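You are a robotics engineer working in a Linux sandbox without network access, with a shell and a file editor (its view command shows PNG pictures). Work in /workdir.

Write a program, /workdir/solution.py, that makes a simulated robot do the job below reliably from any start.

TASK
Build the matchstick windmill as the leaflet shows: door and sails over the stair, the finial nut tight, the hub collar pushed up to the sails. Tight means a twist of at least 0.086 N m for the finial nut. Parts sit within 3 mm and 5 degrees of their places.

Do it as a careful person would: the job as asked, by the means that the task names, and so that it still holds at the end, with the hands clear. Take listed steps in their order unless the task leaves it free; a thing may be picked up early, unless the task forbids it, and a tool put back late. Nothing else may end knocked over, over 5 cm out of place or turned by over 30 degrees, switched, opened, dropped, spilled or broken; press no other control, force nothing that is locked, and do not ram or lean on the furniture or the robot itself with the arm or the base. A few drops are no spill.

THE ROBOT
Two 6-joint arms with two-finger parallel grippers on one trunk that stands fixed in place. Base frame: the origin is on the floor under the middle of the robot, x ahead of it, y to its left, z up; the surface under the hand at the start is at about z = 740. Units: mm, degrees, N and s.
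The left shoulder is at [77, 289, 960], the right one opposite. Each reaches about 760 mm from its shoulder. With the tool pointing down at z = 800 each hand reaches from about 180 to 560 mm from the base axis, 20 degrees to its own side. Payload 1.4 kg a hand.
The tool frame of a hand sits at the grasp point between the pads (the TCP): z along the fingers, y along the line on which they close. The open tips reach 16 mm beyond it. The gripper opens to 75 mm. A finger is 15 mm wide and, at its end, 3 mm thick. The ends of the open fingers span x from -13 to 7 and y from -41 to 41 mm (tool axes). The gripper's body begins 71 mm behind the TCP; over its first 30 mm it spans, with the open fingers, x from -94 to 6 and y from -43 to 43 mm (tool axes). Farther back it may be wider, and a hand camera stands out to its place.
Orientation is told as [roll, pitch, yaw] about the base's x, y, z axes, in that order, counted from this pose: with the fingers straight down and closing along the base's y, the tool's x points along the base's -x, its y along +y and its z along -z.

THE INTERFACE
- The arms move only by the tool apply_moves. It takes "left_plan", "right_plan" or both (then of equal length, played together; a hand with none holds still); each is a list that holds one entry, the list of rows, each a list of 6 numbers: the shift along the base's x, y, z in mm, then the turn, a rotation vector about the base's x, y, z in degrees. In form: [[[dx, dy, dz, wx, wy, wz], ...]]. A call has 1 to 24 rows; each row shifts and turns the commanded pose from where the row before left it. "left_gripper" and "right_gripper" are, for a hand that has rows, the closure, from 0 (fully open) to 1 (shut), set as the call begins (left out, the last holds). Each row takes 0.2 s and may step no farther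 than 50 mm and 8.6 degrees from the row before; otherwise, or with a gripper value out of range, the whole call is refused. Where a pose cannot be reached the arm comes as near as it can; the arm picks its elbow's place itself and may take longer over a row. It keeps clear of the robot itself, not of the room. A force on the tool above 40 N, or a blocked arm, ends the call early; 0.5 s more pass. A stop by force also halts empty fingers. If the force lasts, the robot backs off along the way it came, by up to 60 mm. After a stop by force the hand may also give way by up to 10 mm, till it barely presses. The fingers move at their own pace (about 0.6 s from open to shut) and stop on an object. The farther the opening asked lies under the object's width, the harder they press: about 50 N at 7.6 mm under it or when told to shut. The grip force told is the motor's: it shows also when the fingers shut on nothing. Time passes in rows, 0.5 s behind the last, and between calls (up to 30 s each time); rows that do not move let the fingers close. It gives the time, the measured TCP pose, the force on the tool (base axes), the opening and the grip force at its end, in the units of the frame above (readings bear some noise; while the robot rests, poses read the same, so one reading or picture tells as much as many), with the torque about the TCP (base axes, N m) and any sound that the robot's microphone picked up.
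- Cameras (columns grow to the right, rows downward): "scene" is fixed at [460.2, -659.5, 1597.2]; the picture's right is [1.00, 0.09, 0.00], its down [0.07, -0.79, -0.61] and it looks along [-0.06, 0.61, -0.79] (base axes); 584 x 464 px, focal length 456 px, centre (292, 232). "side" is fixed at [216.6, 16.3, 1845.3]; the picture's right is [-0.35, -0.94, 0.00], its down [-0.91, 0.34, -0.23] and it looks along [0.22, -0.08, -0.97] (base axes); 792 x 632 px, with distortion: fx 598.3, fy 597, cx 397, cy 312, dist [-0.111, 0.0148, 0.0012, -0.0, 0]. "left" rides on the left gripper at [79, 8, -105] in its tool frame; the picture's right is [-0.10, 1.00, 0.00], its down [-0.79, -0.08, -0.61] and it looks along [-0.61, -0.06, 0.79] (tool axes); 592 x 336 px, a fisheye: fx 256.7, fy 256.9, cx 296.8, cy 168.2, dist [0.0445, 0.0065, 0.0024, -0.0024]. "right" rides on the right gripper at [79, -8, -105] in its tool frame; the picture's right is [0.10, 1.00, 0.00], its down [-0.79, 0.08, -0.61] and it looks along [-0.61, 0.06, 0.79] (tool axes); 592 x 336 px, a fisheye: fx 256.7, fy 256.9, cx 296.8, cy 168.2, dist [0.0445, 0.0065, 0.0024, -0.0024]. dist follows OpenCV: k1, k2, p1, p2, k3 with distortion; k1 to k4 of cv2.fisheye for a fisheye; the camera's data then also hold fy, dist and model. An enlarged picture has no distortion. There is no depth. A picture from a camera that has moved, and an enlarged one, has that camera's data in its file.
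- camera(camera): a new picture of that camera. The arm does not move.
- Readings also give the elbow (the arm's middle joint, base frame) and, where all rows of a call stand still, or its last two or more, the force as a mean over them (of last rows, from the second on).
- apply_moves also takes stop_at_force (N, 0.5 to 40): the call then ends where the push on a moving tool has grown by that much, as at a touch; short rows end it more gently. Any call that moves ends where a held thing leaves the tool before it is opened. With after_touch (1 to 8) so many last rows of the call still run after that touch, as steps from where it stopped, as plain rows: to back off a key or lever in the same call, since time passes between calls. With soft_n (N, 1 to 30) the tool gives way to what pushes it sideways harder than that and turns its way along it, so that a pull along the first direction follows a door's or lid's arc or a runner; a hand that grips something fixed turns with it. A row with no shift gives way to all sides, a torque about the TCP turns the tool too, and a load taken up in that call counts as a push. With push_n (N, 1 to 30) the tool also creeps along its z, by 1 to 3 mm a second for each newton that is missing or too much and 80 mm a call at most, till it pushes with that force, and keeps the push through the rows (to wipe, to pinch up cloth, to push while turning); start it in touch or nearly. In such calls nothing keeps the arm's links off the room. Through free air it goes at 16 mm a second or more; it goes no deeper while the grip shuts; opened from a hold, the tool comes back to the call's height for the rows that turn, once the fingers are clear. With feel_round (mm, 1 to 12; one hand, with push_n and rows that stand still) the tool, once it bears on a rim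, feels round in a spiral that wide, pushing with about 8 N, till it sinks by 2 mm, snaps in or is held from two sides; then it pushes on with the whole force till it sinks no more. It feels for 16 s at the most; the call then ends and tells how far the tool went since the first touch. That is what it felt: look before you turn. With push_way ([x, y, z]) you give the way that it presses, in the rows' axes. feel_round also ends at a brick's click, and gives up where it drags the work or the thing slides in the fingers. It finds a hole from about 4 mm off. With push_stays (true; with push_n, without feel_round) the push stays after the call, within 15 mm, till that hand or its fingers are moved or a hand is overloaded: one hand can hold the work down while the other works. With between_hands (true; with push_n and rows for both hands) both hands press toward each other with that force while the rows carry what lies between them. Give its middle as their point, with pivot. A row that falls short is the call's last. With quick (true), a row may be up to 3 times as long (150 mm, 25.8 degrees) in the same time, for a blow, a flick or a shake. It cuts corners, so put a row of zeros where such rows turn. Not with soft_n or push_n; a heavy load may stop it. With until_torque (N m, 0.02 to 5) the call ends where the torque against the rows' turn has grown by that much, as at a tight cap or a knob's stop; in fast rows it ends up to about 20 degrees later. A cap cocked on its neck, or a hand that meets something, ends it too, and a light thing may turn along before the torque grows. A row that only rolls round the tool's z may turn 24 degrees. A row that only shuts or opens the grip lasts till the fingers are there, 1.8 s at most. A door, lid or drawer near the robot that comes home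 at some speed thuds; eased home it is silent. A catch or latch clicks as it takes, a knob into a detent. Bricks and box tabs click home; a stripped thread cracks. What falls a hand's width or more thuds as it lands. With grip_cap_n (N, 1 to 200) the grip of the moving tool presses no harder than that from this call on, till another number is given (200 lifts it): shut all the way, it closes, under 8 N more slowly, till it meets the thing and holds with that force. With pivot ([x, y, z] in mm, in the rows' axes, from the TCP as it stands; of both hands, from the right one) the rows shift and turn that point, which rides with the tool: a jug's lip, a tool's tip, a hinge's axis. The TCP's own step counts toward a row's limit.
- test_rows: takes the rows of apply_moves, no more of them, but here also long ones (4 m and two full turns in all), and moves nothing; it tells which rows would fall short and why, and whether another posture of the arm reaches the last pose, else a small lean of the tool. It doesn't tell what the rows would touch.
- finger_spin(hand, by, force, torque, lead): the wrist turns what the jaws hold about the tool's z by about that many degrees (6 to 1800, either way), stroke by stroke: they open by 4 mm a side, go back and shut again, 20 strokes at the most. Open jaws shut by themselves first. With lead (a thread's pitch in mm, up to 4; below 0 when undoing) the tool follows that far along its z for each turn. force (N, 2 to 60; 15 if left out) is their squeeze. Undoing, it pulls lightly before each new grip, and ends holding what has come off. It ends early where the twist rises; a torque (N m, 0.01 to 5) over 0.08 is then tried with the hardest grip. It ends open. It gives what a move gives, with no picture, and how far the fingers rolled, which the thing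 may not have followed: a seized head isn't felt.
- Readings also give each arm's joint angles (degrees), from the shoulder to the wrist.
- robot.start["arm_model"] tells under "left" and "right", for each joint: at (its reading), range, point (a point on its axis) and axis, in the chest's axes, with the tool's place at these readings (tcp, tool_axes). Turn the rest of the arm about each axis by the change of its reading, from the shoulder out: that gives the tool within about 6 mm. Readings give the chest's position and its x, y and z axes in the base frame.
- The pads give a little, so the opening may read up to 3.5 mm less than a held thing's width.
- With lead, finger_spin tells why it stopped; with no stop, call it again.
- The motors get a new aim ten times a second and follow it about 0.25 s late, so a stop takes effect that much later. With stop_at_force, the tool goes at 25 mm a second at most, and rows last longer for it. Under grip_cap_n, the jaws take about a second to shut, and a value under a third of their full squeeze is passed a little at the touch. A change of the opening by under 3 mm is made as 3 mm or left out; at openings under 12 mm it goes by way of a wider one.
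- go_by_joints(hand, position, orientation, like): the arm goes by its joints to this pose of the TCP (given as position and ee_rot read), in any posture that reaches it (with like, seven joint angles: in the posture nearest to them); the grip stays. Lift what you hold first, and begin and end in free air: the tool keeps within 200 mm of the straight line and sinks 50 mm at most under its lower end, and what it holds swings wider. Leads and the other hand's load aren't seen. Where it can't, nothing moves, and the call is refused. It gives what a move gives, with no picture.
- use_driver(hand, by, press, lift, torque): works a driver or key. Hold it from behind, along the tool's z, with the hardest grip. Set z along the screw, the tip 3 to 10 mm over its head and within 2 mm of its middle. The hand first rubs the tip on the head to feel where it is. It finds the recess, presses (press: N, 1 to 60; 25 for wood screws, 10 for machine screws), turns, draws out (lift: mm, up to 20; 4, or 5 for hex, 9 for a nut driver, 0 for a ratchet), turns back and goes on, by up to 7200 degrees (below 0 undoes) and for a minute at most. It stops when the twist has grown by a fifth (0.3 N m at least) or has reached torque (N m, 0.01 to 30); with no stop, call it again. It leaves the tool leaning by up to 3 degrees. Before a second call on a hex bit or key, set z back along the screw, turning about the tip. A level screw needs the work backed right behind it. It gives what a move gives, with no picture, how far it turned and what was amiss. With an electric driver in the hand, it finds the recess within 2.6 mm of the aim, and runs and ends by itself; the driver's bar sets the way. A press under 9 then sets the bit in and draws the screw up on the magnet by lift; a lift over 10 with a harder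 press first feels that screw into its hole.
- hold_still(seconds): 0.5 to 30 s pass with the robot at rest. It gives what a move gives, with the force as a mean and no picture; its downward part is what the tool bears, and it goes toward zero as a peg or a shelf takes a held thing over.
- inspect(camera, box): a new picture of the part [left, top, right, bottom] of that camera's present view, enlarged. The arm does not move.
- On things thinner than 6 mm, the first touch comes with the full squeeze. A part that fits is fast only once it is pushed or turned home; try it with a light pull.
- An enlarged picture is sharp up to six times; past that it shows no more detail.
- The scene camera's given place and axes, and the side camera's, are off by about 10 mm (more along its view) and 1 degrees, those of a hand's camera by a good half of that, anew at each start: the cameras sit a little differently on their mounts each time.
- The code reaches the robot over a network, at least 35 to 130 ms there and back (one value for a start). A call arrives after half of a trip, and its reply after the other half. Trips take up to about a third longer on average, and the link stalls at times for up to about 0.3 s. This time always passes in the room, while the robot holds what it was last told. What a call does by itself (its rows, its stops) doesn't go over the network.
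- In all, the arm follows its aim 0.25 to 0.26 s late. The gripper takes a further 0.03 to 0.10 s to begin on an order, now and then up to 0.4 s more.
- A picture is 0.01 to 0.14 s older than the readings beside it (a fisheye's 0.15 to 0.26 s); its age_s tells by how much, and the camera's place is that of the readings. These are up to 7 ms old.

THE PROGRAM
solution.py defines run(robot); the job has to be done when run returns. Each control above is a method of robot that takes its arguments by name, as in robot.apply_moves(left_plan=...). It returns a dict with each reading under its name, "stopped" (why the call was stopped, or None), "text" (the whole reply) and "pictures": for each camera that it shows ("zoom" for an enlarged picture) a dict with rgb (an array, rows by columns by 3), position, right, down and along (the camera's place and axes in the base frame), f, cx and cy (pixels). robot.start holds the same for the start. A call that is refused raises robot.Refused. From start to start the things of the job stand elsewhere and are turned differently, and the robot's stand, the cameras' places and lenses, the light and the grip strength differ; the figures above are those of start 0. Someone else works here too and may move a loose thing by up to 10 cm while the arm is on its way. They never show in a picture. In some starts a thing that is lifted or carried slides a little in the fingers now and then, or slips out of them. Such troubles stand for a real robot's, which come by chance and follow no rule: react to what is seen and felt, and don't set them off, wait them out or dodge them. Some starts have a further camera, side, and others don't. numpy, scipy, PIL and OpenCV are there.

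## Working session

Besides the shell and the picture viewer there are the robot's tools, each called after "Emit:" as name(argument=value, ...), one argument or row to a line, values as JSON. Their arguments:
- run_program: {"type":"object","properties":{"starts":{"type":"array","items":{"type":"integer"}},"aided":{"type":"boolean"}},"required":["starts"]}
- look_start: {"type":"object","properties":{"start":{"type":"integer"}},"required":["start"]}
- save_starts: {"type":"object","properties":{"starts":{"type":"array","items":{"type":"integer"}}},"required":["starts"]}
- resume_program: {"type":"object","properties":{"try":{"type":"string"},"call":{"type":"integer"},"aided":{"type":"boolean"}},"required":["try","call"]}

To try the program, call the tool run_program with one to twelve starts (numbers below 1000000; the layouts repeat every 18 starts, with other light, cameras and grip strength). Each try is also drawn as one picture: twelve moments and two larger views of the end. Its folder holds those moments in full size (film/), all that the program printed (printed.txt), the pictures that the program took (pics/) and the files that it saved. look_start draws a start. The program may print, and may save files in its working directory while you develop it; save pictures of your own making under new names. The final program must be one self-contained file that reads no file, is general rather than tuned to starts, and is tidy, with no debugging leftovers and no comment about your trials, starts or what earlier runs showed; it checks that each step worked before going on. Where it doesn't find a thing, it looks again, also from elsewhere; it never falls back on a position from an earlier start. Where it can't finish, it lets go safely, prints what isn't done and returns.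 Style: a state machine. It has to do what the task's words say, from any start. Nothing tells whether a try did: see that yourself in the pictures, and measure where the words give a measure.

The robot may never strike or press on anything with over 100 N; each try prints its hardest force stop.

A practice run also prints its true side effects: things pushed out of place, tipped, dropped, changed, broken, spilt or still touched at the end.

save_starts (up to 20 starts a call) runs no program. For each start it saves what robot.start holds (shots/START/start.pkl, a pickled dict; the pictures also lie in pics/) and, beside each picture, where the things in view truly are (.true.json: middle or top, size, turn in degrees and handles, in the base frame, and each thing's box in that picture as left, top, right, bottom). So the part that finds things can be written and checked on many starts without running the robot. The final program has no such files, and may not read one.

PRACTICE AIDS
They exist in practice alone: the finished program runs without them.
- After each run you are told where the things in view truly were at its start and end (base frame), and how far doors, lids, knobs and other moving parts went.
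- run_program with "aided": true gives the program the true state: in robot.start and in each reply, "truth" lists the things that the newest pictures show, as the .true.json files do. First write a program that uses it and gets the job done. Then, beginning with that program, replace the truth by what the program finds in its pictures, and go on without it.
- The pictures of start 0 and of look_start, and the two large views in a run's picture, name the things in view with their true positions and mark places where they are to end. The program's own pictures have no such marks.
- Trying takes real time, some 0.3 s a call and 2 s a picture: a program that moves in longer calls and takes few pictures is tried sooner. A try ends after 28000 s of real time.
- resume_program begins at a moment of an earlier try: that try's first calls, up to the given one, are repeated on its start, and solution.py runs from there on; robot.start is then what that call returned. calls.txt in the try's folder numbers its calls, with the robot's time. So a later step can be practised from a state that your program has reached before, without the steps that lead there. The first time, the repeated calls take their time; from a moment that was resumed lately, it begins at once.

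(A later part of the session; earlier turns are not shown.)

```bash
cd /workdir; wc -l src/*.py dev/*.py; cat solution.py
```

```text
   101 src/a_geometry.py
   169 src/b_arm.py
    98 src/c_shapes.py
   115 src/d_kit.py
   346 src/e_vision.py
    78 src/f_space.py
   179 src/g_hand.py
   209 src/h_scene.py
   156 src/i_parts.py
   131 src/j_plan.py
    35 dev/basic.py
    15 dev/cams3.py
    61 dev/dims.py
    32 dev/errfit.py
   108 dev/exp.py
    19 dev/fitk.py
    50 dev/gen.py
    51 dev/grid0.py
    55 dev/grid1.py
    47 dev/grid2.py
    61 dev/kin.py
    28 dev/kin0.py
     9 dev/mont.py
    13 dev/plot.py
     7 dev/t1.py
    14 dev/t10.py
    17 dev/t11.py
    24 dev/t12.py
    13 dev/t13.py
    13 dev/t14.py
     6 dev/t15.py
    13 dev/t2.py
     8 dev/t3.py
    24 dev/t4.py
    36 dev/t5.py
    28 dev/t5b.py
    13 dev/t6.py
    19 dev/t7.py
    22 dev/t8.py
    21 dev/t9.py
    28 dev/truth.py
  2472 total
import sys; sys.path.insert(0,'/workdir/dev')
from exp import *
def run(robot):
    S=load(robot,'017_start0_three'); rng=np.random.default_rng(0)
    for p in S.parts[3:7]:
        m=pick(S,p); h=m.hand; sym=inv(p.goal())@m.target
        S.travel(h,shift(-p.way*(p.depth+HOVER))@m.target@inv(h.load.pose)); S.watch(S.other(h),p.goal()[:3,3]+15*Z); save(S,p.name[:4])
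        for k in range(3):
            if not peck(S,h,sym): return
            if k<2: h.glide(shift(0,0,14)@h.tool,3)
        h.glide(shift(2*p.way)@p.goal()@sym@inv(h.load.pose),3); print('down',fmt(gap(p.goal()@sym,h.tool@h.load.pose)),h.force)
        release(S,h,m,p.goal()@sym)
    save(S,'head_on')
```

```bash
cd /workdir; cat src/a_geometry.py src/b_arm.py src/c_shapes.py src/d_kit.py
```

```text
import copy
import itertools

import cv2
import numpy as np
from scipy.linalg import block_diag
from scipy.spatial import ConvexHull
from scipy.spatial.transform import Rotation

# ----------------------------------------------------------------------------
# Rigid motions (mm and radians; a pose is a 4 x 4 matrix, or a stack of them)
# ----------------------------------------------------------------------------

X, Y, Z = np.eye(3)
DEG = np.pi / 180
DOWN = np.diag([-1.0, 1.0, -1.0])


def unit(v):
    return v / (np.linalg.norm(v, axis=-1, keepdims=True) + 1e-12)


def norm(v):
    return np.linalg.norm(v, axis=-1)


def turn(axis, angle):
    """Rotation by angle (a number or an array) about a unit axis."""
    cross = np.array([[0, -axis[2], axis[1]], [axis[2], 0, -axis[0]], [-axis[1], axis[0], 0]])
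    angle = np.asarray(angle, float)[..., None, None]
    return np.eye(3) + np.sin(angle) * cross + (1 - np.cos(angle)) * (cross @ cross)


def expm(vector):
    return turn(unit(vector), norm(vector))


def rotvec(rot):
    return Rotation.from_matrix(rot).as_rotvec()


def pose(rot=np.eye(3), at=(0, 0, 0)):
    rot, at = np.asarray(rot, float), np.asarray(at, float)
    out = np.zeros(np.broadcast_shapes(rot.shape[:-2], at.shape[:-1]) + (4, 4))
    out[..., :3, :3], out[..., :3, 3], out[..., 3, 3] = rot, at, 1
    return out


def shift(*at):
    return pose(at=at if len(at) == 3 else at[0])


def inv(p):
    rot = np.swapaxes(p[..., :3, :3], -1, -2)
    return pose(rot, -(rot @ p[..., :3, 3:])[..., 0])


def apply(p, points):
    return np.asarray(points, float) @ np.swapaxes(p[..., :3, :3], -1, -2) + (
        p[:3, 3] if p.ndim == 2 else p[..., None, :3, 3])


def about(centre, rot):
    """The motion that turns by rot about the point centre."""
    return pose(rot, centre - rot @ centre)


def gap(a, b):
    """Shift and rotation vector that lead from pose a to pose b."""
    return np.r_[b[:3, 3] - a[:3, 3], rotvec(b[:3, :3] @ a[:3, :3].T)]


def moved(p, step):
    """Pose p shifted by step[:3] and turned about its own origin by step[3:]."""
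    return pose(expm(step[3:]) @ p[:3, :3], p[:3, 3] + step[:3])


def spread(mm, degrees):
    """Covariance of a pose whose place and turn are known so well, along and about x, y and z."""
    return np.diag(np.r_[np.ones(3) * mm, np.ones(3) * DEG * np.asarray(degrees)] ** 2)


def carried(doubt, lever):
    """A pose's covariance as it shows at a point that lies by lever from its origin."""
    slopes = np.eye(6)
    slopes[:3, 3:] = np.cross(np.eye(3), lever).T
    return slopes @ doubt @ slopes.T


def aligning(a, b):
    """The least rotation that takes direction a to direction b."""
    a, b = unit(np.asarray(a, float)), unit(np.asarray(b, float))
    axis = np.cross(a, b)
    if norm(axis) < 1e-9:
        axis = np.cross(a, X if abs(a[0]) < 0.9 else Y)
    return turn(unit(axis), np.arccos(np.clip(a @ b, -1, 1)))


def tool_axes(heading, lean, roll=0.0):
    """Tool axes: fingers down, rolled, leant forward and turned to a heading."""
    return turn(Z, heading) @ turn(Y, -np.asarray(lean)) @ DOWN @ turn(Z, roll)
from a_geometry import *

# ----------------------------------------------------------------------------
# The arms: kinematics, and how their true places differ from the readings
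# ----------------------------------------------------------------------------

SIDES = {"left": 1, "right": -1}
LOWEST = np.radians([-148, -88, 14, -88, 2, -118])
HIGHEST = np.radians([173, 118, 175, 88, 178, 118])
UPPER_ARM, FOREARM, CRANK = 264.0, np.hypot(245, 60), np.arctan2(60, 245)
WRIST, REACH, OFFSET = 74.0, 166.3, 44.0


def shoulder(side):
    return np.array([60.0, 300.0 * side, 960.0])


def links(side, q):
    """Poses of the six links, each on its joint's axis, and of the tool."""
    steps = [pose(turn(Z, -side * q[..., 0]), shoulder(side)),
             pose(turn(Y, q[..., 1]), (20, 0, 0)),
             pose(turn(Y, q[..., 2] - np.pi / 2), (0, 0, UPPER_ARM)),
             pose(turn(Y, q[..., 3]), (245, 0, 60)),
             pose(turn(Z, side * (q[..., 4] - np.pi / 2)), (WRIST, 0, 0)),
             pose(turn(X, -side * q[..., 5])),
             pose(turn(Y, np.pi / 2), (REACH, 0, -OFFSET))]
    return list(itertools.accumulate(steps, np.matmul))


def forward(side, q):
    return links(side, q)[-1]


def inverse(side, tool):
    """Joint angles for tool poses, elbow up; out of reach, the elbow comes out past its limit."""
    rot, along = tool[..., :3, :3], tool[..., :3, 2]
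    wrist = tool[..., :3, 3] - REACH * along - OFFSET * rot[..., 0] - shoulder(side)
    heading = np.arctan2(wrist[..., 1], wrist[..., 0])
    local = (turn(Z, -heading) @ along[..., None])[..., 0]
    pitch = (np.arctan2(-local[..., 2], local[..., 0]) + np.pi / 2) % (2 * np.pi) - np.pi / 2
    swing = np.arcsin(np.clip(local[..., 1], -1, 1))
    out = norm(wrist[..., :2]) - WRIST * np.cos(pitch) - 20
    up = wrist[..., 2] + WRIST * np.sin(pitch)
    cosine = (out ** 2 + up ** 2 - UPPER_ARM ** 2 - FOREARM ** 2) / (2 * UPPER_ARM * FOREARM)
    bend = np.arccos(np.clip(cosine, -1, 1)) - np.maximum(cosine - 1, 0)
    lift = np.arctan2(out, up) - np.arctan2(FOREARM * np.sin(bend),
                                            UPPER_ARM + FOREARM * np.cos(bend))
    rest = np.swapaxes(turn(Z, heading) @ turn(Y, pitch) @ turn(Z, swing), -1, -2) @ rot
    return np.stack([-side * heading, lift, bend + CRANK, pitch - lift - bend - CRANK + np.pi / 2,
                     side * swing + np.pi / 2,
                     -side * np.arctan2(rest[..., 2, 1], rest[..., 1, 1])], -1)


def slack(q):
    """How far the joints are from their limits, in degrees; the stretched elbow counts less."""
    room = np.minimum(q - LOWEST, HIGHEST - q) / DEG
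    return np.minimum(room.min(-1), (q[..., 2] - LOWEST[2]) / DEG - 15)


def joint_axes(side, frames):
    """Directions of the six joint axes and points on them."""
    own = np.array([-side * Z, Y, Y, Y, side * Z, -side * X])
    frames = np.stack(frames[:6], -3)
    return (frames[..., :3, :3] @ own[..., None])[..., 0], frames[..., :3, 3]


def jacobian(side, q, point):
    """Shift of a point on the tool and turn of the tool for a turn of each joint."""
    axes, origins = joint_axes(side, links(side, q))
    return np.vstack([np.cross(axes, point - origins).T, axes.T])


def weight_torques(side, q):
    """Rough torques of the arm's own weight on its joints, in N m."""
    frames = links(side, q)
    axes, origins = joint_axes(side, frames)
    torques = np.zeros(q.shape)
    for link, mass, centre in ((1, 1.2, (0, 0, 132)), (2, 1.0, (122, 0, 55)), (3, 0.45, (60, 0, 20)),
                               (4, 0.35, (20, 0, 0)), (6, 0.7, (-35, 0, -95))):
        levers = apply(frames[link], [centre]) - origins
        share = (np.cross(levers, -0.00981 * mass * Z) * axes).sum(-1)
        torques += share * (np.arange(6) <= link)
    return torques


def small_motion(x):
    """The pose of shift x[:3] and rotation vector x[3:]; x may be a stack."""
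    rot = Rotation.from_rotvec(x[..., 3:].reshape(-1, 3)).as_matrix()
    return pose(rot.reshape(x.shape[:-1] + (3, 3)), x[..., :3])


def gaps(a, b):
    """As gap, for stacks of poses."""
    rot = b[..., :3, :3] @ np.swapaxes(a[..., :3, :3], -1, -2)
    turns = rotvec(rot.reshape(-1, 3, 3)).reshape(rot.shape[:-1])
    return np.concatenate([b[..., :3, 3] - a[..., :3, 3], turns], -1)


class ArmModel:
    """Where the tool truly is for given readings, learnt from the pictures of its camera.

    The unknowns are the stand's offset, the joints' offsets, their give under load, their
    backlash and the tool's offset. play tells, from -1 to 1, to which side each backlash is taken up.
    """

    BACKLASH = np.radians([0.12, 0.1, 0.08, 0.4, 0.28, 0.3])
    USUAL = np.r_[np.zeros(12), np.radians([0.0, 0.03, 0.0, 0.7, 2.0, 1.0]), BACKLASH, np.zeros(6)]
    SPREAD = np.r_[30, 30, 8, np.radians([1.2, 1.2, 3, 1, 1, 1.5, 2.5, 2.5, 2.5]),
                   np.radians([0.01, 0.1, 0.2, 1.0, 1.5, 1.5]), BACKLASH / 2, 2, 2, 2, [0.8 * DEG] * 3]
    SCATTER = spread(0.5, 0.13)

    def __init__(self, side):
        self.side, self.x = side, self.USUAL.copy()
        self.doubt = np.diag(self.SPREAD ** 2)
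        self.sightings = []
        self.latest = np.zeros(6), np.zeros(6)

    def ends(self, x):
        base = shift(shoulder(self.side))
        return base @ small_motion(x[..., :6]) @ inv(base), small_motion(x[..., 24:])

    def bend(self, q, play, x):
        return x[..., 6:12] + x[..., 12:18] * weight_torques(self.side, q) - x[..., 18:24] * play

    def smooth(self, q, play, x):
        stand, offset = self.ends(x)
        return stand @ forward(self.side, q + self.bend(q, play, x)) @ offset

    def nearby(self, q):
        """What the smooth model missed in the latest picture, fading with the distance from it."""
        seen_at, missed = self.latest
        return small_motion(missed * np.exp(-(norm(q - seen_at)[..., None] / (30 * DEG)) ** 2))

    def true(self, q, play=0.0):
        return self.smooth(q, play, self.x) @ self.nearby(q)

    def joints(self, tool, play=0.0, rounds=2):
        """The joint readings at which the tool truly has the given poses."""
        stand, offset = self.ends(self.x)
        q = inverse(self.side, inv(stand) @ tool @ inv(offset)) - self.x[6:12]
        for _ in range(rounds):
            bent = inverse(self.side, inv(stand) @ tool @ inv(offset @ self.nearby(q)))
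            q = bent - self.bend(q, play, self.x)
        return q

    def slopes(self, q, play):
        steps = np.diag(self.SPREAD) * 1e-3
        changed = self.smooth(q[:, None], play[:, None], self.x + steps)
        return np.swapaxes(gaps(self.smooth(q, play, self.x)[:, None], changed), 1, 2) / steps.sum(0)

    def uncertainty(self, q, play):
        slopes = self.slopes(q[None], play[None])[0]
        return slopes @ self.doubt @ slopes.T + self.SCATTER

    def learn(self, q, play, tool, doubt):
        """Takes in that the tool was seen at a pose, with the given covariance."""
        self.sightings.append((q, play, tool, np.linalg.inv(doubt + self.SCATTER)))
        qs, plays, tools, weights = (np.array(a) for a in zip(*self.sightings[-80:]))
        for step in range(3):
            slopes, misses = self.slopes(qs, plays), gaps(self.smooth(qs, plays, self.x), tools)
            trust = 1 / (1 + np.einsum("ni,nij,nj->n", misses, weights, misses) / 30)
            trust[-1] = trust[-1] if step else 1
            weighted = np.swapaxes(slopes, 1, 2) @ (weights * trust[:, None, None])
            self.doubt = np.linalg.inv((weighted @ slopes).sum(0) + np.diag(self.SPREAD ** -2))
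            pull = (weighted @ misses[..., None]).sum(0)[:, 0]
            self.x += self.doubt @ (pull - (self.x - self.USUAL) / self.SPREAD ** 2)
        modelled = self.smooth(q, play, self.x)
        better = moved(modelled, self.SCATTER @ weights[-1] @ gap(modelled, tool))
        self.latest = q, gap(np.eye(4), inv(modelled) @ better)
from b_arm import *

# ----------------------------------------------------------------------------
# Shapes: unions of convex solids, each of one material
# ----------------------------------------------------------------------------

(WOOD, BROWN, RED, GREEN, BLUE, BRASS, STEEL, WHITE, DARK, BEECH, RIM, MAT, TABLE, BLACK,
 OTHER) = range(15)


class Shape:
    """A union of convex solids, with points along their edges and a ray caster."""

    def __init__(self, solids, spacing=2.0):
        self.solids = solids
        planes, self.first, self.faces, ends, sides = [], [], [], [], []
        start = 0
        for corners, _ in solids:
            hull = ConvexHull(corners)
            own = np.unique(hull.equations.round(6) + 0.0, axis=0)
            on = np.abs(corners @ own[:, :3].T + own[:, 3]) < 1e-3
            for i, j in itertools.combinations(range(len(own)), 2):
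                shared = np.flatnonzero(on[:, i] & on[:, j])
                if len(shared) == 2:
                    ends.append(start + shared)
                    sides.append((len(planes) + i, len(planes) + j))
            self.first.append(len(planes))
            planes.extend(own)
            start += len(corners)
        self.corners = np.vstack([corners for corners, _ in solids])
        self.normals, self.offsets = np.array(planes)[:, :3], np.array(planes)[:, 3]
        self.materials = np.array([material for _, material in solids])
        self.owner = np.repeat(np.arange(len(solids)), np.diff(self.first + [len(planes)]))
        self.low, self.high = self.corners.min(0), self.corners.max(0)
        self.centre = (self.low + self.high) / 2
        self.radius = norm(self.corners - self.centre).max()

        ends, sides = np.array(ends), np.array(sides)
        span = self.corners[ends[:, 1]] - self.corners[ends[:, 0]]
        count = np.where(norm(span) < 0.8, 0, np.clip(np.round(norm(span) / spacing), 1, 150))
        edge = np.repeat(np.arange(len(ends)), count.astype(int))
        self.share = np.concatenate([(np.arange(n) + 0.5) / n for n in count if n])[:, None]
        self.ends, self.sides = ends[edge], sides[edge]
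        self.edge_points = self.corners[self.ends[:, 0]] + self.share * span[edge]
        self.edge_steps = span[edge] / count[edge, None]

    def distance(self, points):
        """How far points lie outside the shape, at least; negative inside."""
        return np.maximum.reduceat(points @ self.normals.T + self.offsets, self.first, axis=1).min(1)

    def cast(self, origin, rays):
        """Distance to the first hit of each unit ray (inf for none) and the plane that is hit."""
        depth, plane = np.full(len(rays), np.inf), np.zeros(len(rays), int)
        to_centre = self.centre - origin
        near = np.flatnonzero(norm(np.cross(rays, to_centre)) < self.radius)
        if len(near):
            slope = (rays[near] @ self.normals.T).astype(np.float32)
            slope[slope == 0] = 1e-9
            reach = -(self.normals @ origin + self.offsets).astype(np.float32) / slope
            entering = np.where(slope < 0, reach, -np.inf)
            enter = np.maximum.reduceat(entering, self.first, axis=1)
            leave = np.minimum.reduceat(np.where(slope > 0, reach, np.inf), self.first, axis=1)
            enter[(enter > leave) | (enter < 0)] = np.inf
            depth[near] = enter.min(1)
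            first_hit = self.owner == enter.argmin(1)[:, None]
            plane[near] = np.where(first_hit, entering, -np.inf).argmax(1)
        return depth, plane


class Body:
    """A shape at a pose."""

    def __init__(self, shape, at):
        self.shape, self.pose = shape, at

    @property
    def centre(self):
        return apply(self.pose, self.shape.centre)


def box(xs, ys, zs, material):
    """A box; a single number stands for a width about zero."""
    spans = [(-s / 2, s / 2) if np.isscalar(s) else s for s in (xs, ys, zs)]
    return np.array(list(itertools.product(*spans)), float), material


def stack(sides, levels, material, at=(0, 0)):
    """A convex solid through regular polygons, given as (height, width across flats)."""
    angles = (np.arange(sides) + 0.5) * 2 * np.pi / sides
    ring = np.c_[np.cos(angles), np.sin(angles)] / np.cos(np.pi / sides) / 2
    return np.vstack([np.c_[ring * width + at, np.full(sides, z)] for z, width in levels]), material


def placed(p, solids):
    return [(apply(p, corners), material) for corners, material in solids]


LAID = pose(turn(Y, 90 * DEG))      # takes a solid's z axis to x
from c_shapes import *

# ----------------------------------------------------------------------------
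# The kit. Each part is described as it stands in the finished mill, whose front faces -x.
# ----------------------------------------------------------------------------

BOARD_SIZE, BOARD_THICKNESS = np.array([300.0, 840.0]), 12.0


def peg(z, width=16.0, height=11.0, at=(0, 0)):
    return stack(4, [(z, width), (z + height - 1, width), (z + height, width - 2)], WOOD, at)


def socket(width=16.5, at=(0, 0)):
    return stack(4, [(-0.1, width), (1, width)], DARK, at)


def panel(low, high, width, zs, material, quarter=0):
    """A thin panel on a wall of a tier that tapers from width low to width high."""
    corners = [(-(low + (high - low) * z / 30) / 2 - depth, y, z)
               for y in (-width / 2, width / 2) for z in zs for depth in (0.1, -0.5)]
    return np.array(corners) @ turn(Z, quarter * 90 * DEG).T, material


def door_tier_solids():
    return [stack(8, [(0, 60), (30, 55)], BROWN), peg(30), socket(),
            panel(60, 55, 13.5, (11.3, 28.5), WHITE)]


def tier_solids(low, band):
    high, between = low - 5, low - 5 * 21.7 / 30
    return [stack(8, [(0, low), (21.7, between)], WOOD), stack(8, [(21.7, between), (30, high)], band),
            peg(30), socket()] + [panel(low, high, 6.5, (7, 17), DARK, k) for k in range(4)]


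def gallery_solids():
    return [stack(8, [(0, 84), (5, 84)], BROWN), stack(8, [(5, 49), (18, 49)], BROWN), peg(18), socket()]


def stair_solids():
    return [box((-16, 16), 24, (0, 4.2), WOOD), box((-8, 16), 24, (4.2, 8.6), WOOD),
            box((0, 16), 24, (8.6, 13), WOOD), socket(9.5, (8, 0))]


def head_solids():
    return [box((-30, 45), 40, (0, 26), WOOD), peg(26, 15, 8.6), socket(),
            stack(12, [(34.6, 5.5), (57.5, 5.5)], STEEL), box((26, 41), 5.3, (25, 26.1), DARK),
            box((-30.1, -29), 8.4, (11.2, 19.6), DARK)]


def roof_solids():
    return [stack(4, [(0, 44), (9, 44), (22, 18)], RED), box(6.5, 6.5, (21, 22.1), DARK), socket(15.5)]


def nut_solids():
    ball = [(18 + 5.2 * np.sin(a), 10.4 * np.cos(a)) for a in np.radians([-70, -35, 0, 30])]
    return [stack(20, [(0, 17.8), (12, 17.8)], BRASS), stack(12, ball + [(25.3, 1)], BRASS),
            stack(12, [(-0.1, 6), (1, 6)], DARK)]


def vane_solids():
    outline = [(-7.5, 13), (8, 13), (26.5, 27), (26.5, 53), (-7.5, 39)]
    return [(np.array([(x, y, z) for x, z in outline for y in (-2.5, 2.5)], float), WOOD),
            box(15, 5, (0, 13), WOOD)]


def shaft_solids():
    return placed(LAID, [stack(4, [(-45.5, 6), (-44.5, 8), (18, 8), (19, 6)], WOOD),
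                         stack(4, [(-16, 16), (0, 16)], BROWN)])


def sail_solids(colour):
    solids = [box(7, 23.5, 23.5, colour), box(7.2, 9.3, 9.3, DARK), box(5, 132, 4.3, colour)]
    for sign in (-1, 1):
        solids.append(box(2, (sign * 21.3, sign * 65.9), 23.6, WHITE))
        for y in np.linspace(22.4, 64.8, 5):
            solids.append(box(3.5, (sign * y - 1.2, sign * y + 1.2), 24, colour))
    return solids


def collar_solids():
    return placed(LAID, [stack(8, [(-6, 22), (6, 22)], GREEN)]) + [box(12.2, 8.4, 8.4, DARK)]


def ground_solids():
    solids = [box(136, 116, (0, 12), GREEN), peg(12, at=(10, 0)), peg(12, 9, 7, at=(-30, 0))]
    for sign in (-1, 1):
        solids += [box((sign * 68.5, sign * 77.5), 82, (0, 8), BEECH),
                   box(96, (sign * 58.5, sign * 67.5), (0, 8), BEECH)]
    return solids


def board_solids():
    """The board with its mat, and the table round it; the origin is the middle of the mat."""
    return [box(*BOARD_SIZE, (-0.1, 0), MAT), box(*BOARD_SIZE, (-BOARD_THICKNESS, -0.1), RIM),
            box(900, 2000, (-40, -BOARD_THICKNESS), TABLE)]


def holder_solids():
    """The blocks on the board in which the sails and the vane come."""
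    return [box((-109.4, -90.6), (-293.7, -256.3), (0, 26), BEECH),
            box((46, 74.4), (-374.4, -355.6), (0, 13), BEECH),
            box((-25, -18.5), (-285, -265), (0, 11.6), BEECH),
            box((-11, -4.5), (-285, -265), (0, 11.6), BEECH)]


# A finger's sections in the tool's frame, from its tip back: z, least x, inner and outer face.
FINGER = [(16, -6.9, 0.05, 2.6), (-9.8, -27.7, 0.75, 7.0), (-45.8, -64.2, 3.8, 21.7), (-62, -64.2, 3.8, 21.7)]
PALM = box((-96, 8), 92, (-200, -58), BLACK)


def finger_solids(opening):
    return [(np.array([(x, sign * (opening / 2 + y), z) for z, back, inner, outer in pair
                       for x in (back, 6) for y in (inner, outer)]), BLACK)
            for sign in (-1, 1) for pair in itertools.pairwise(FINGER)]
```

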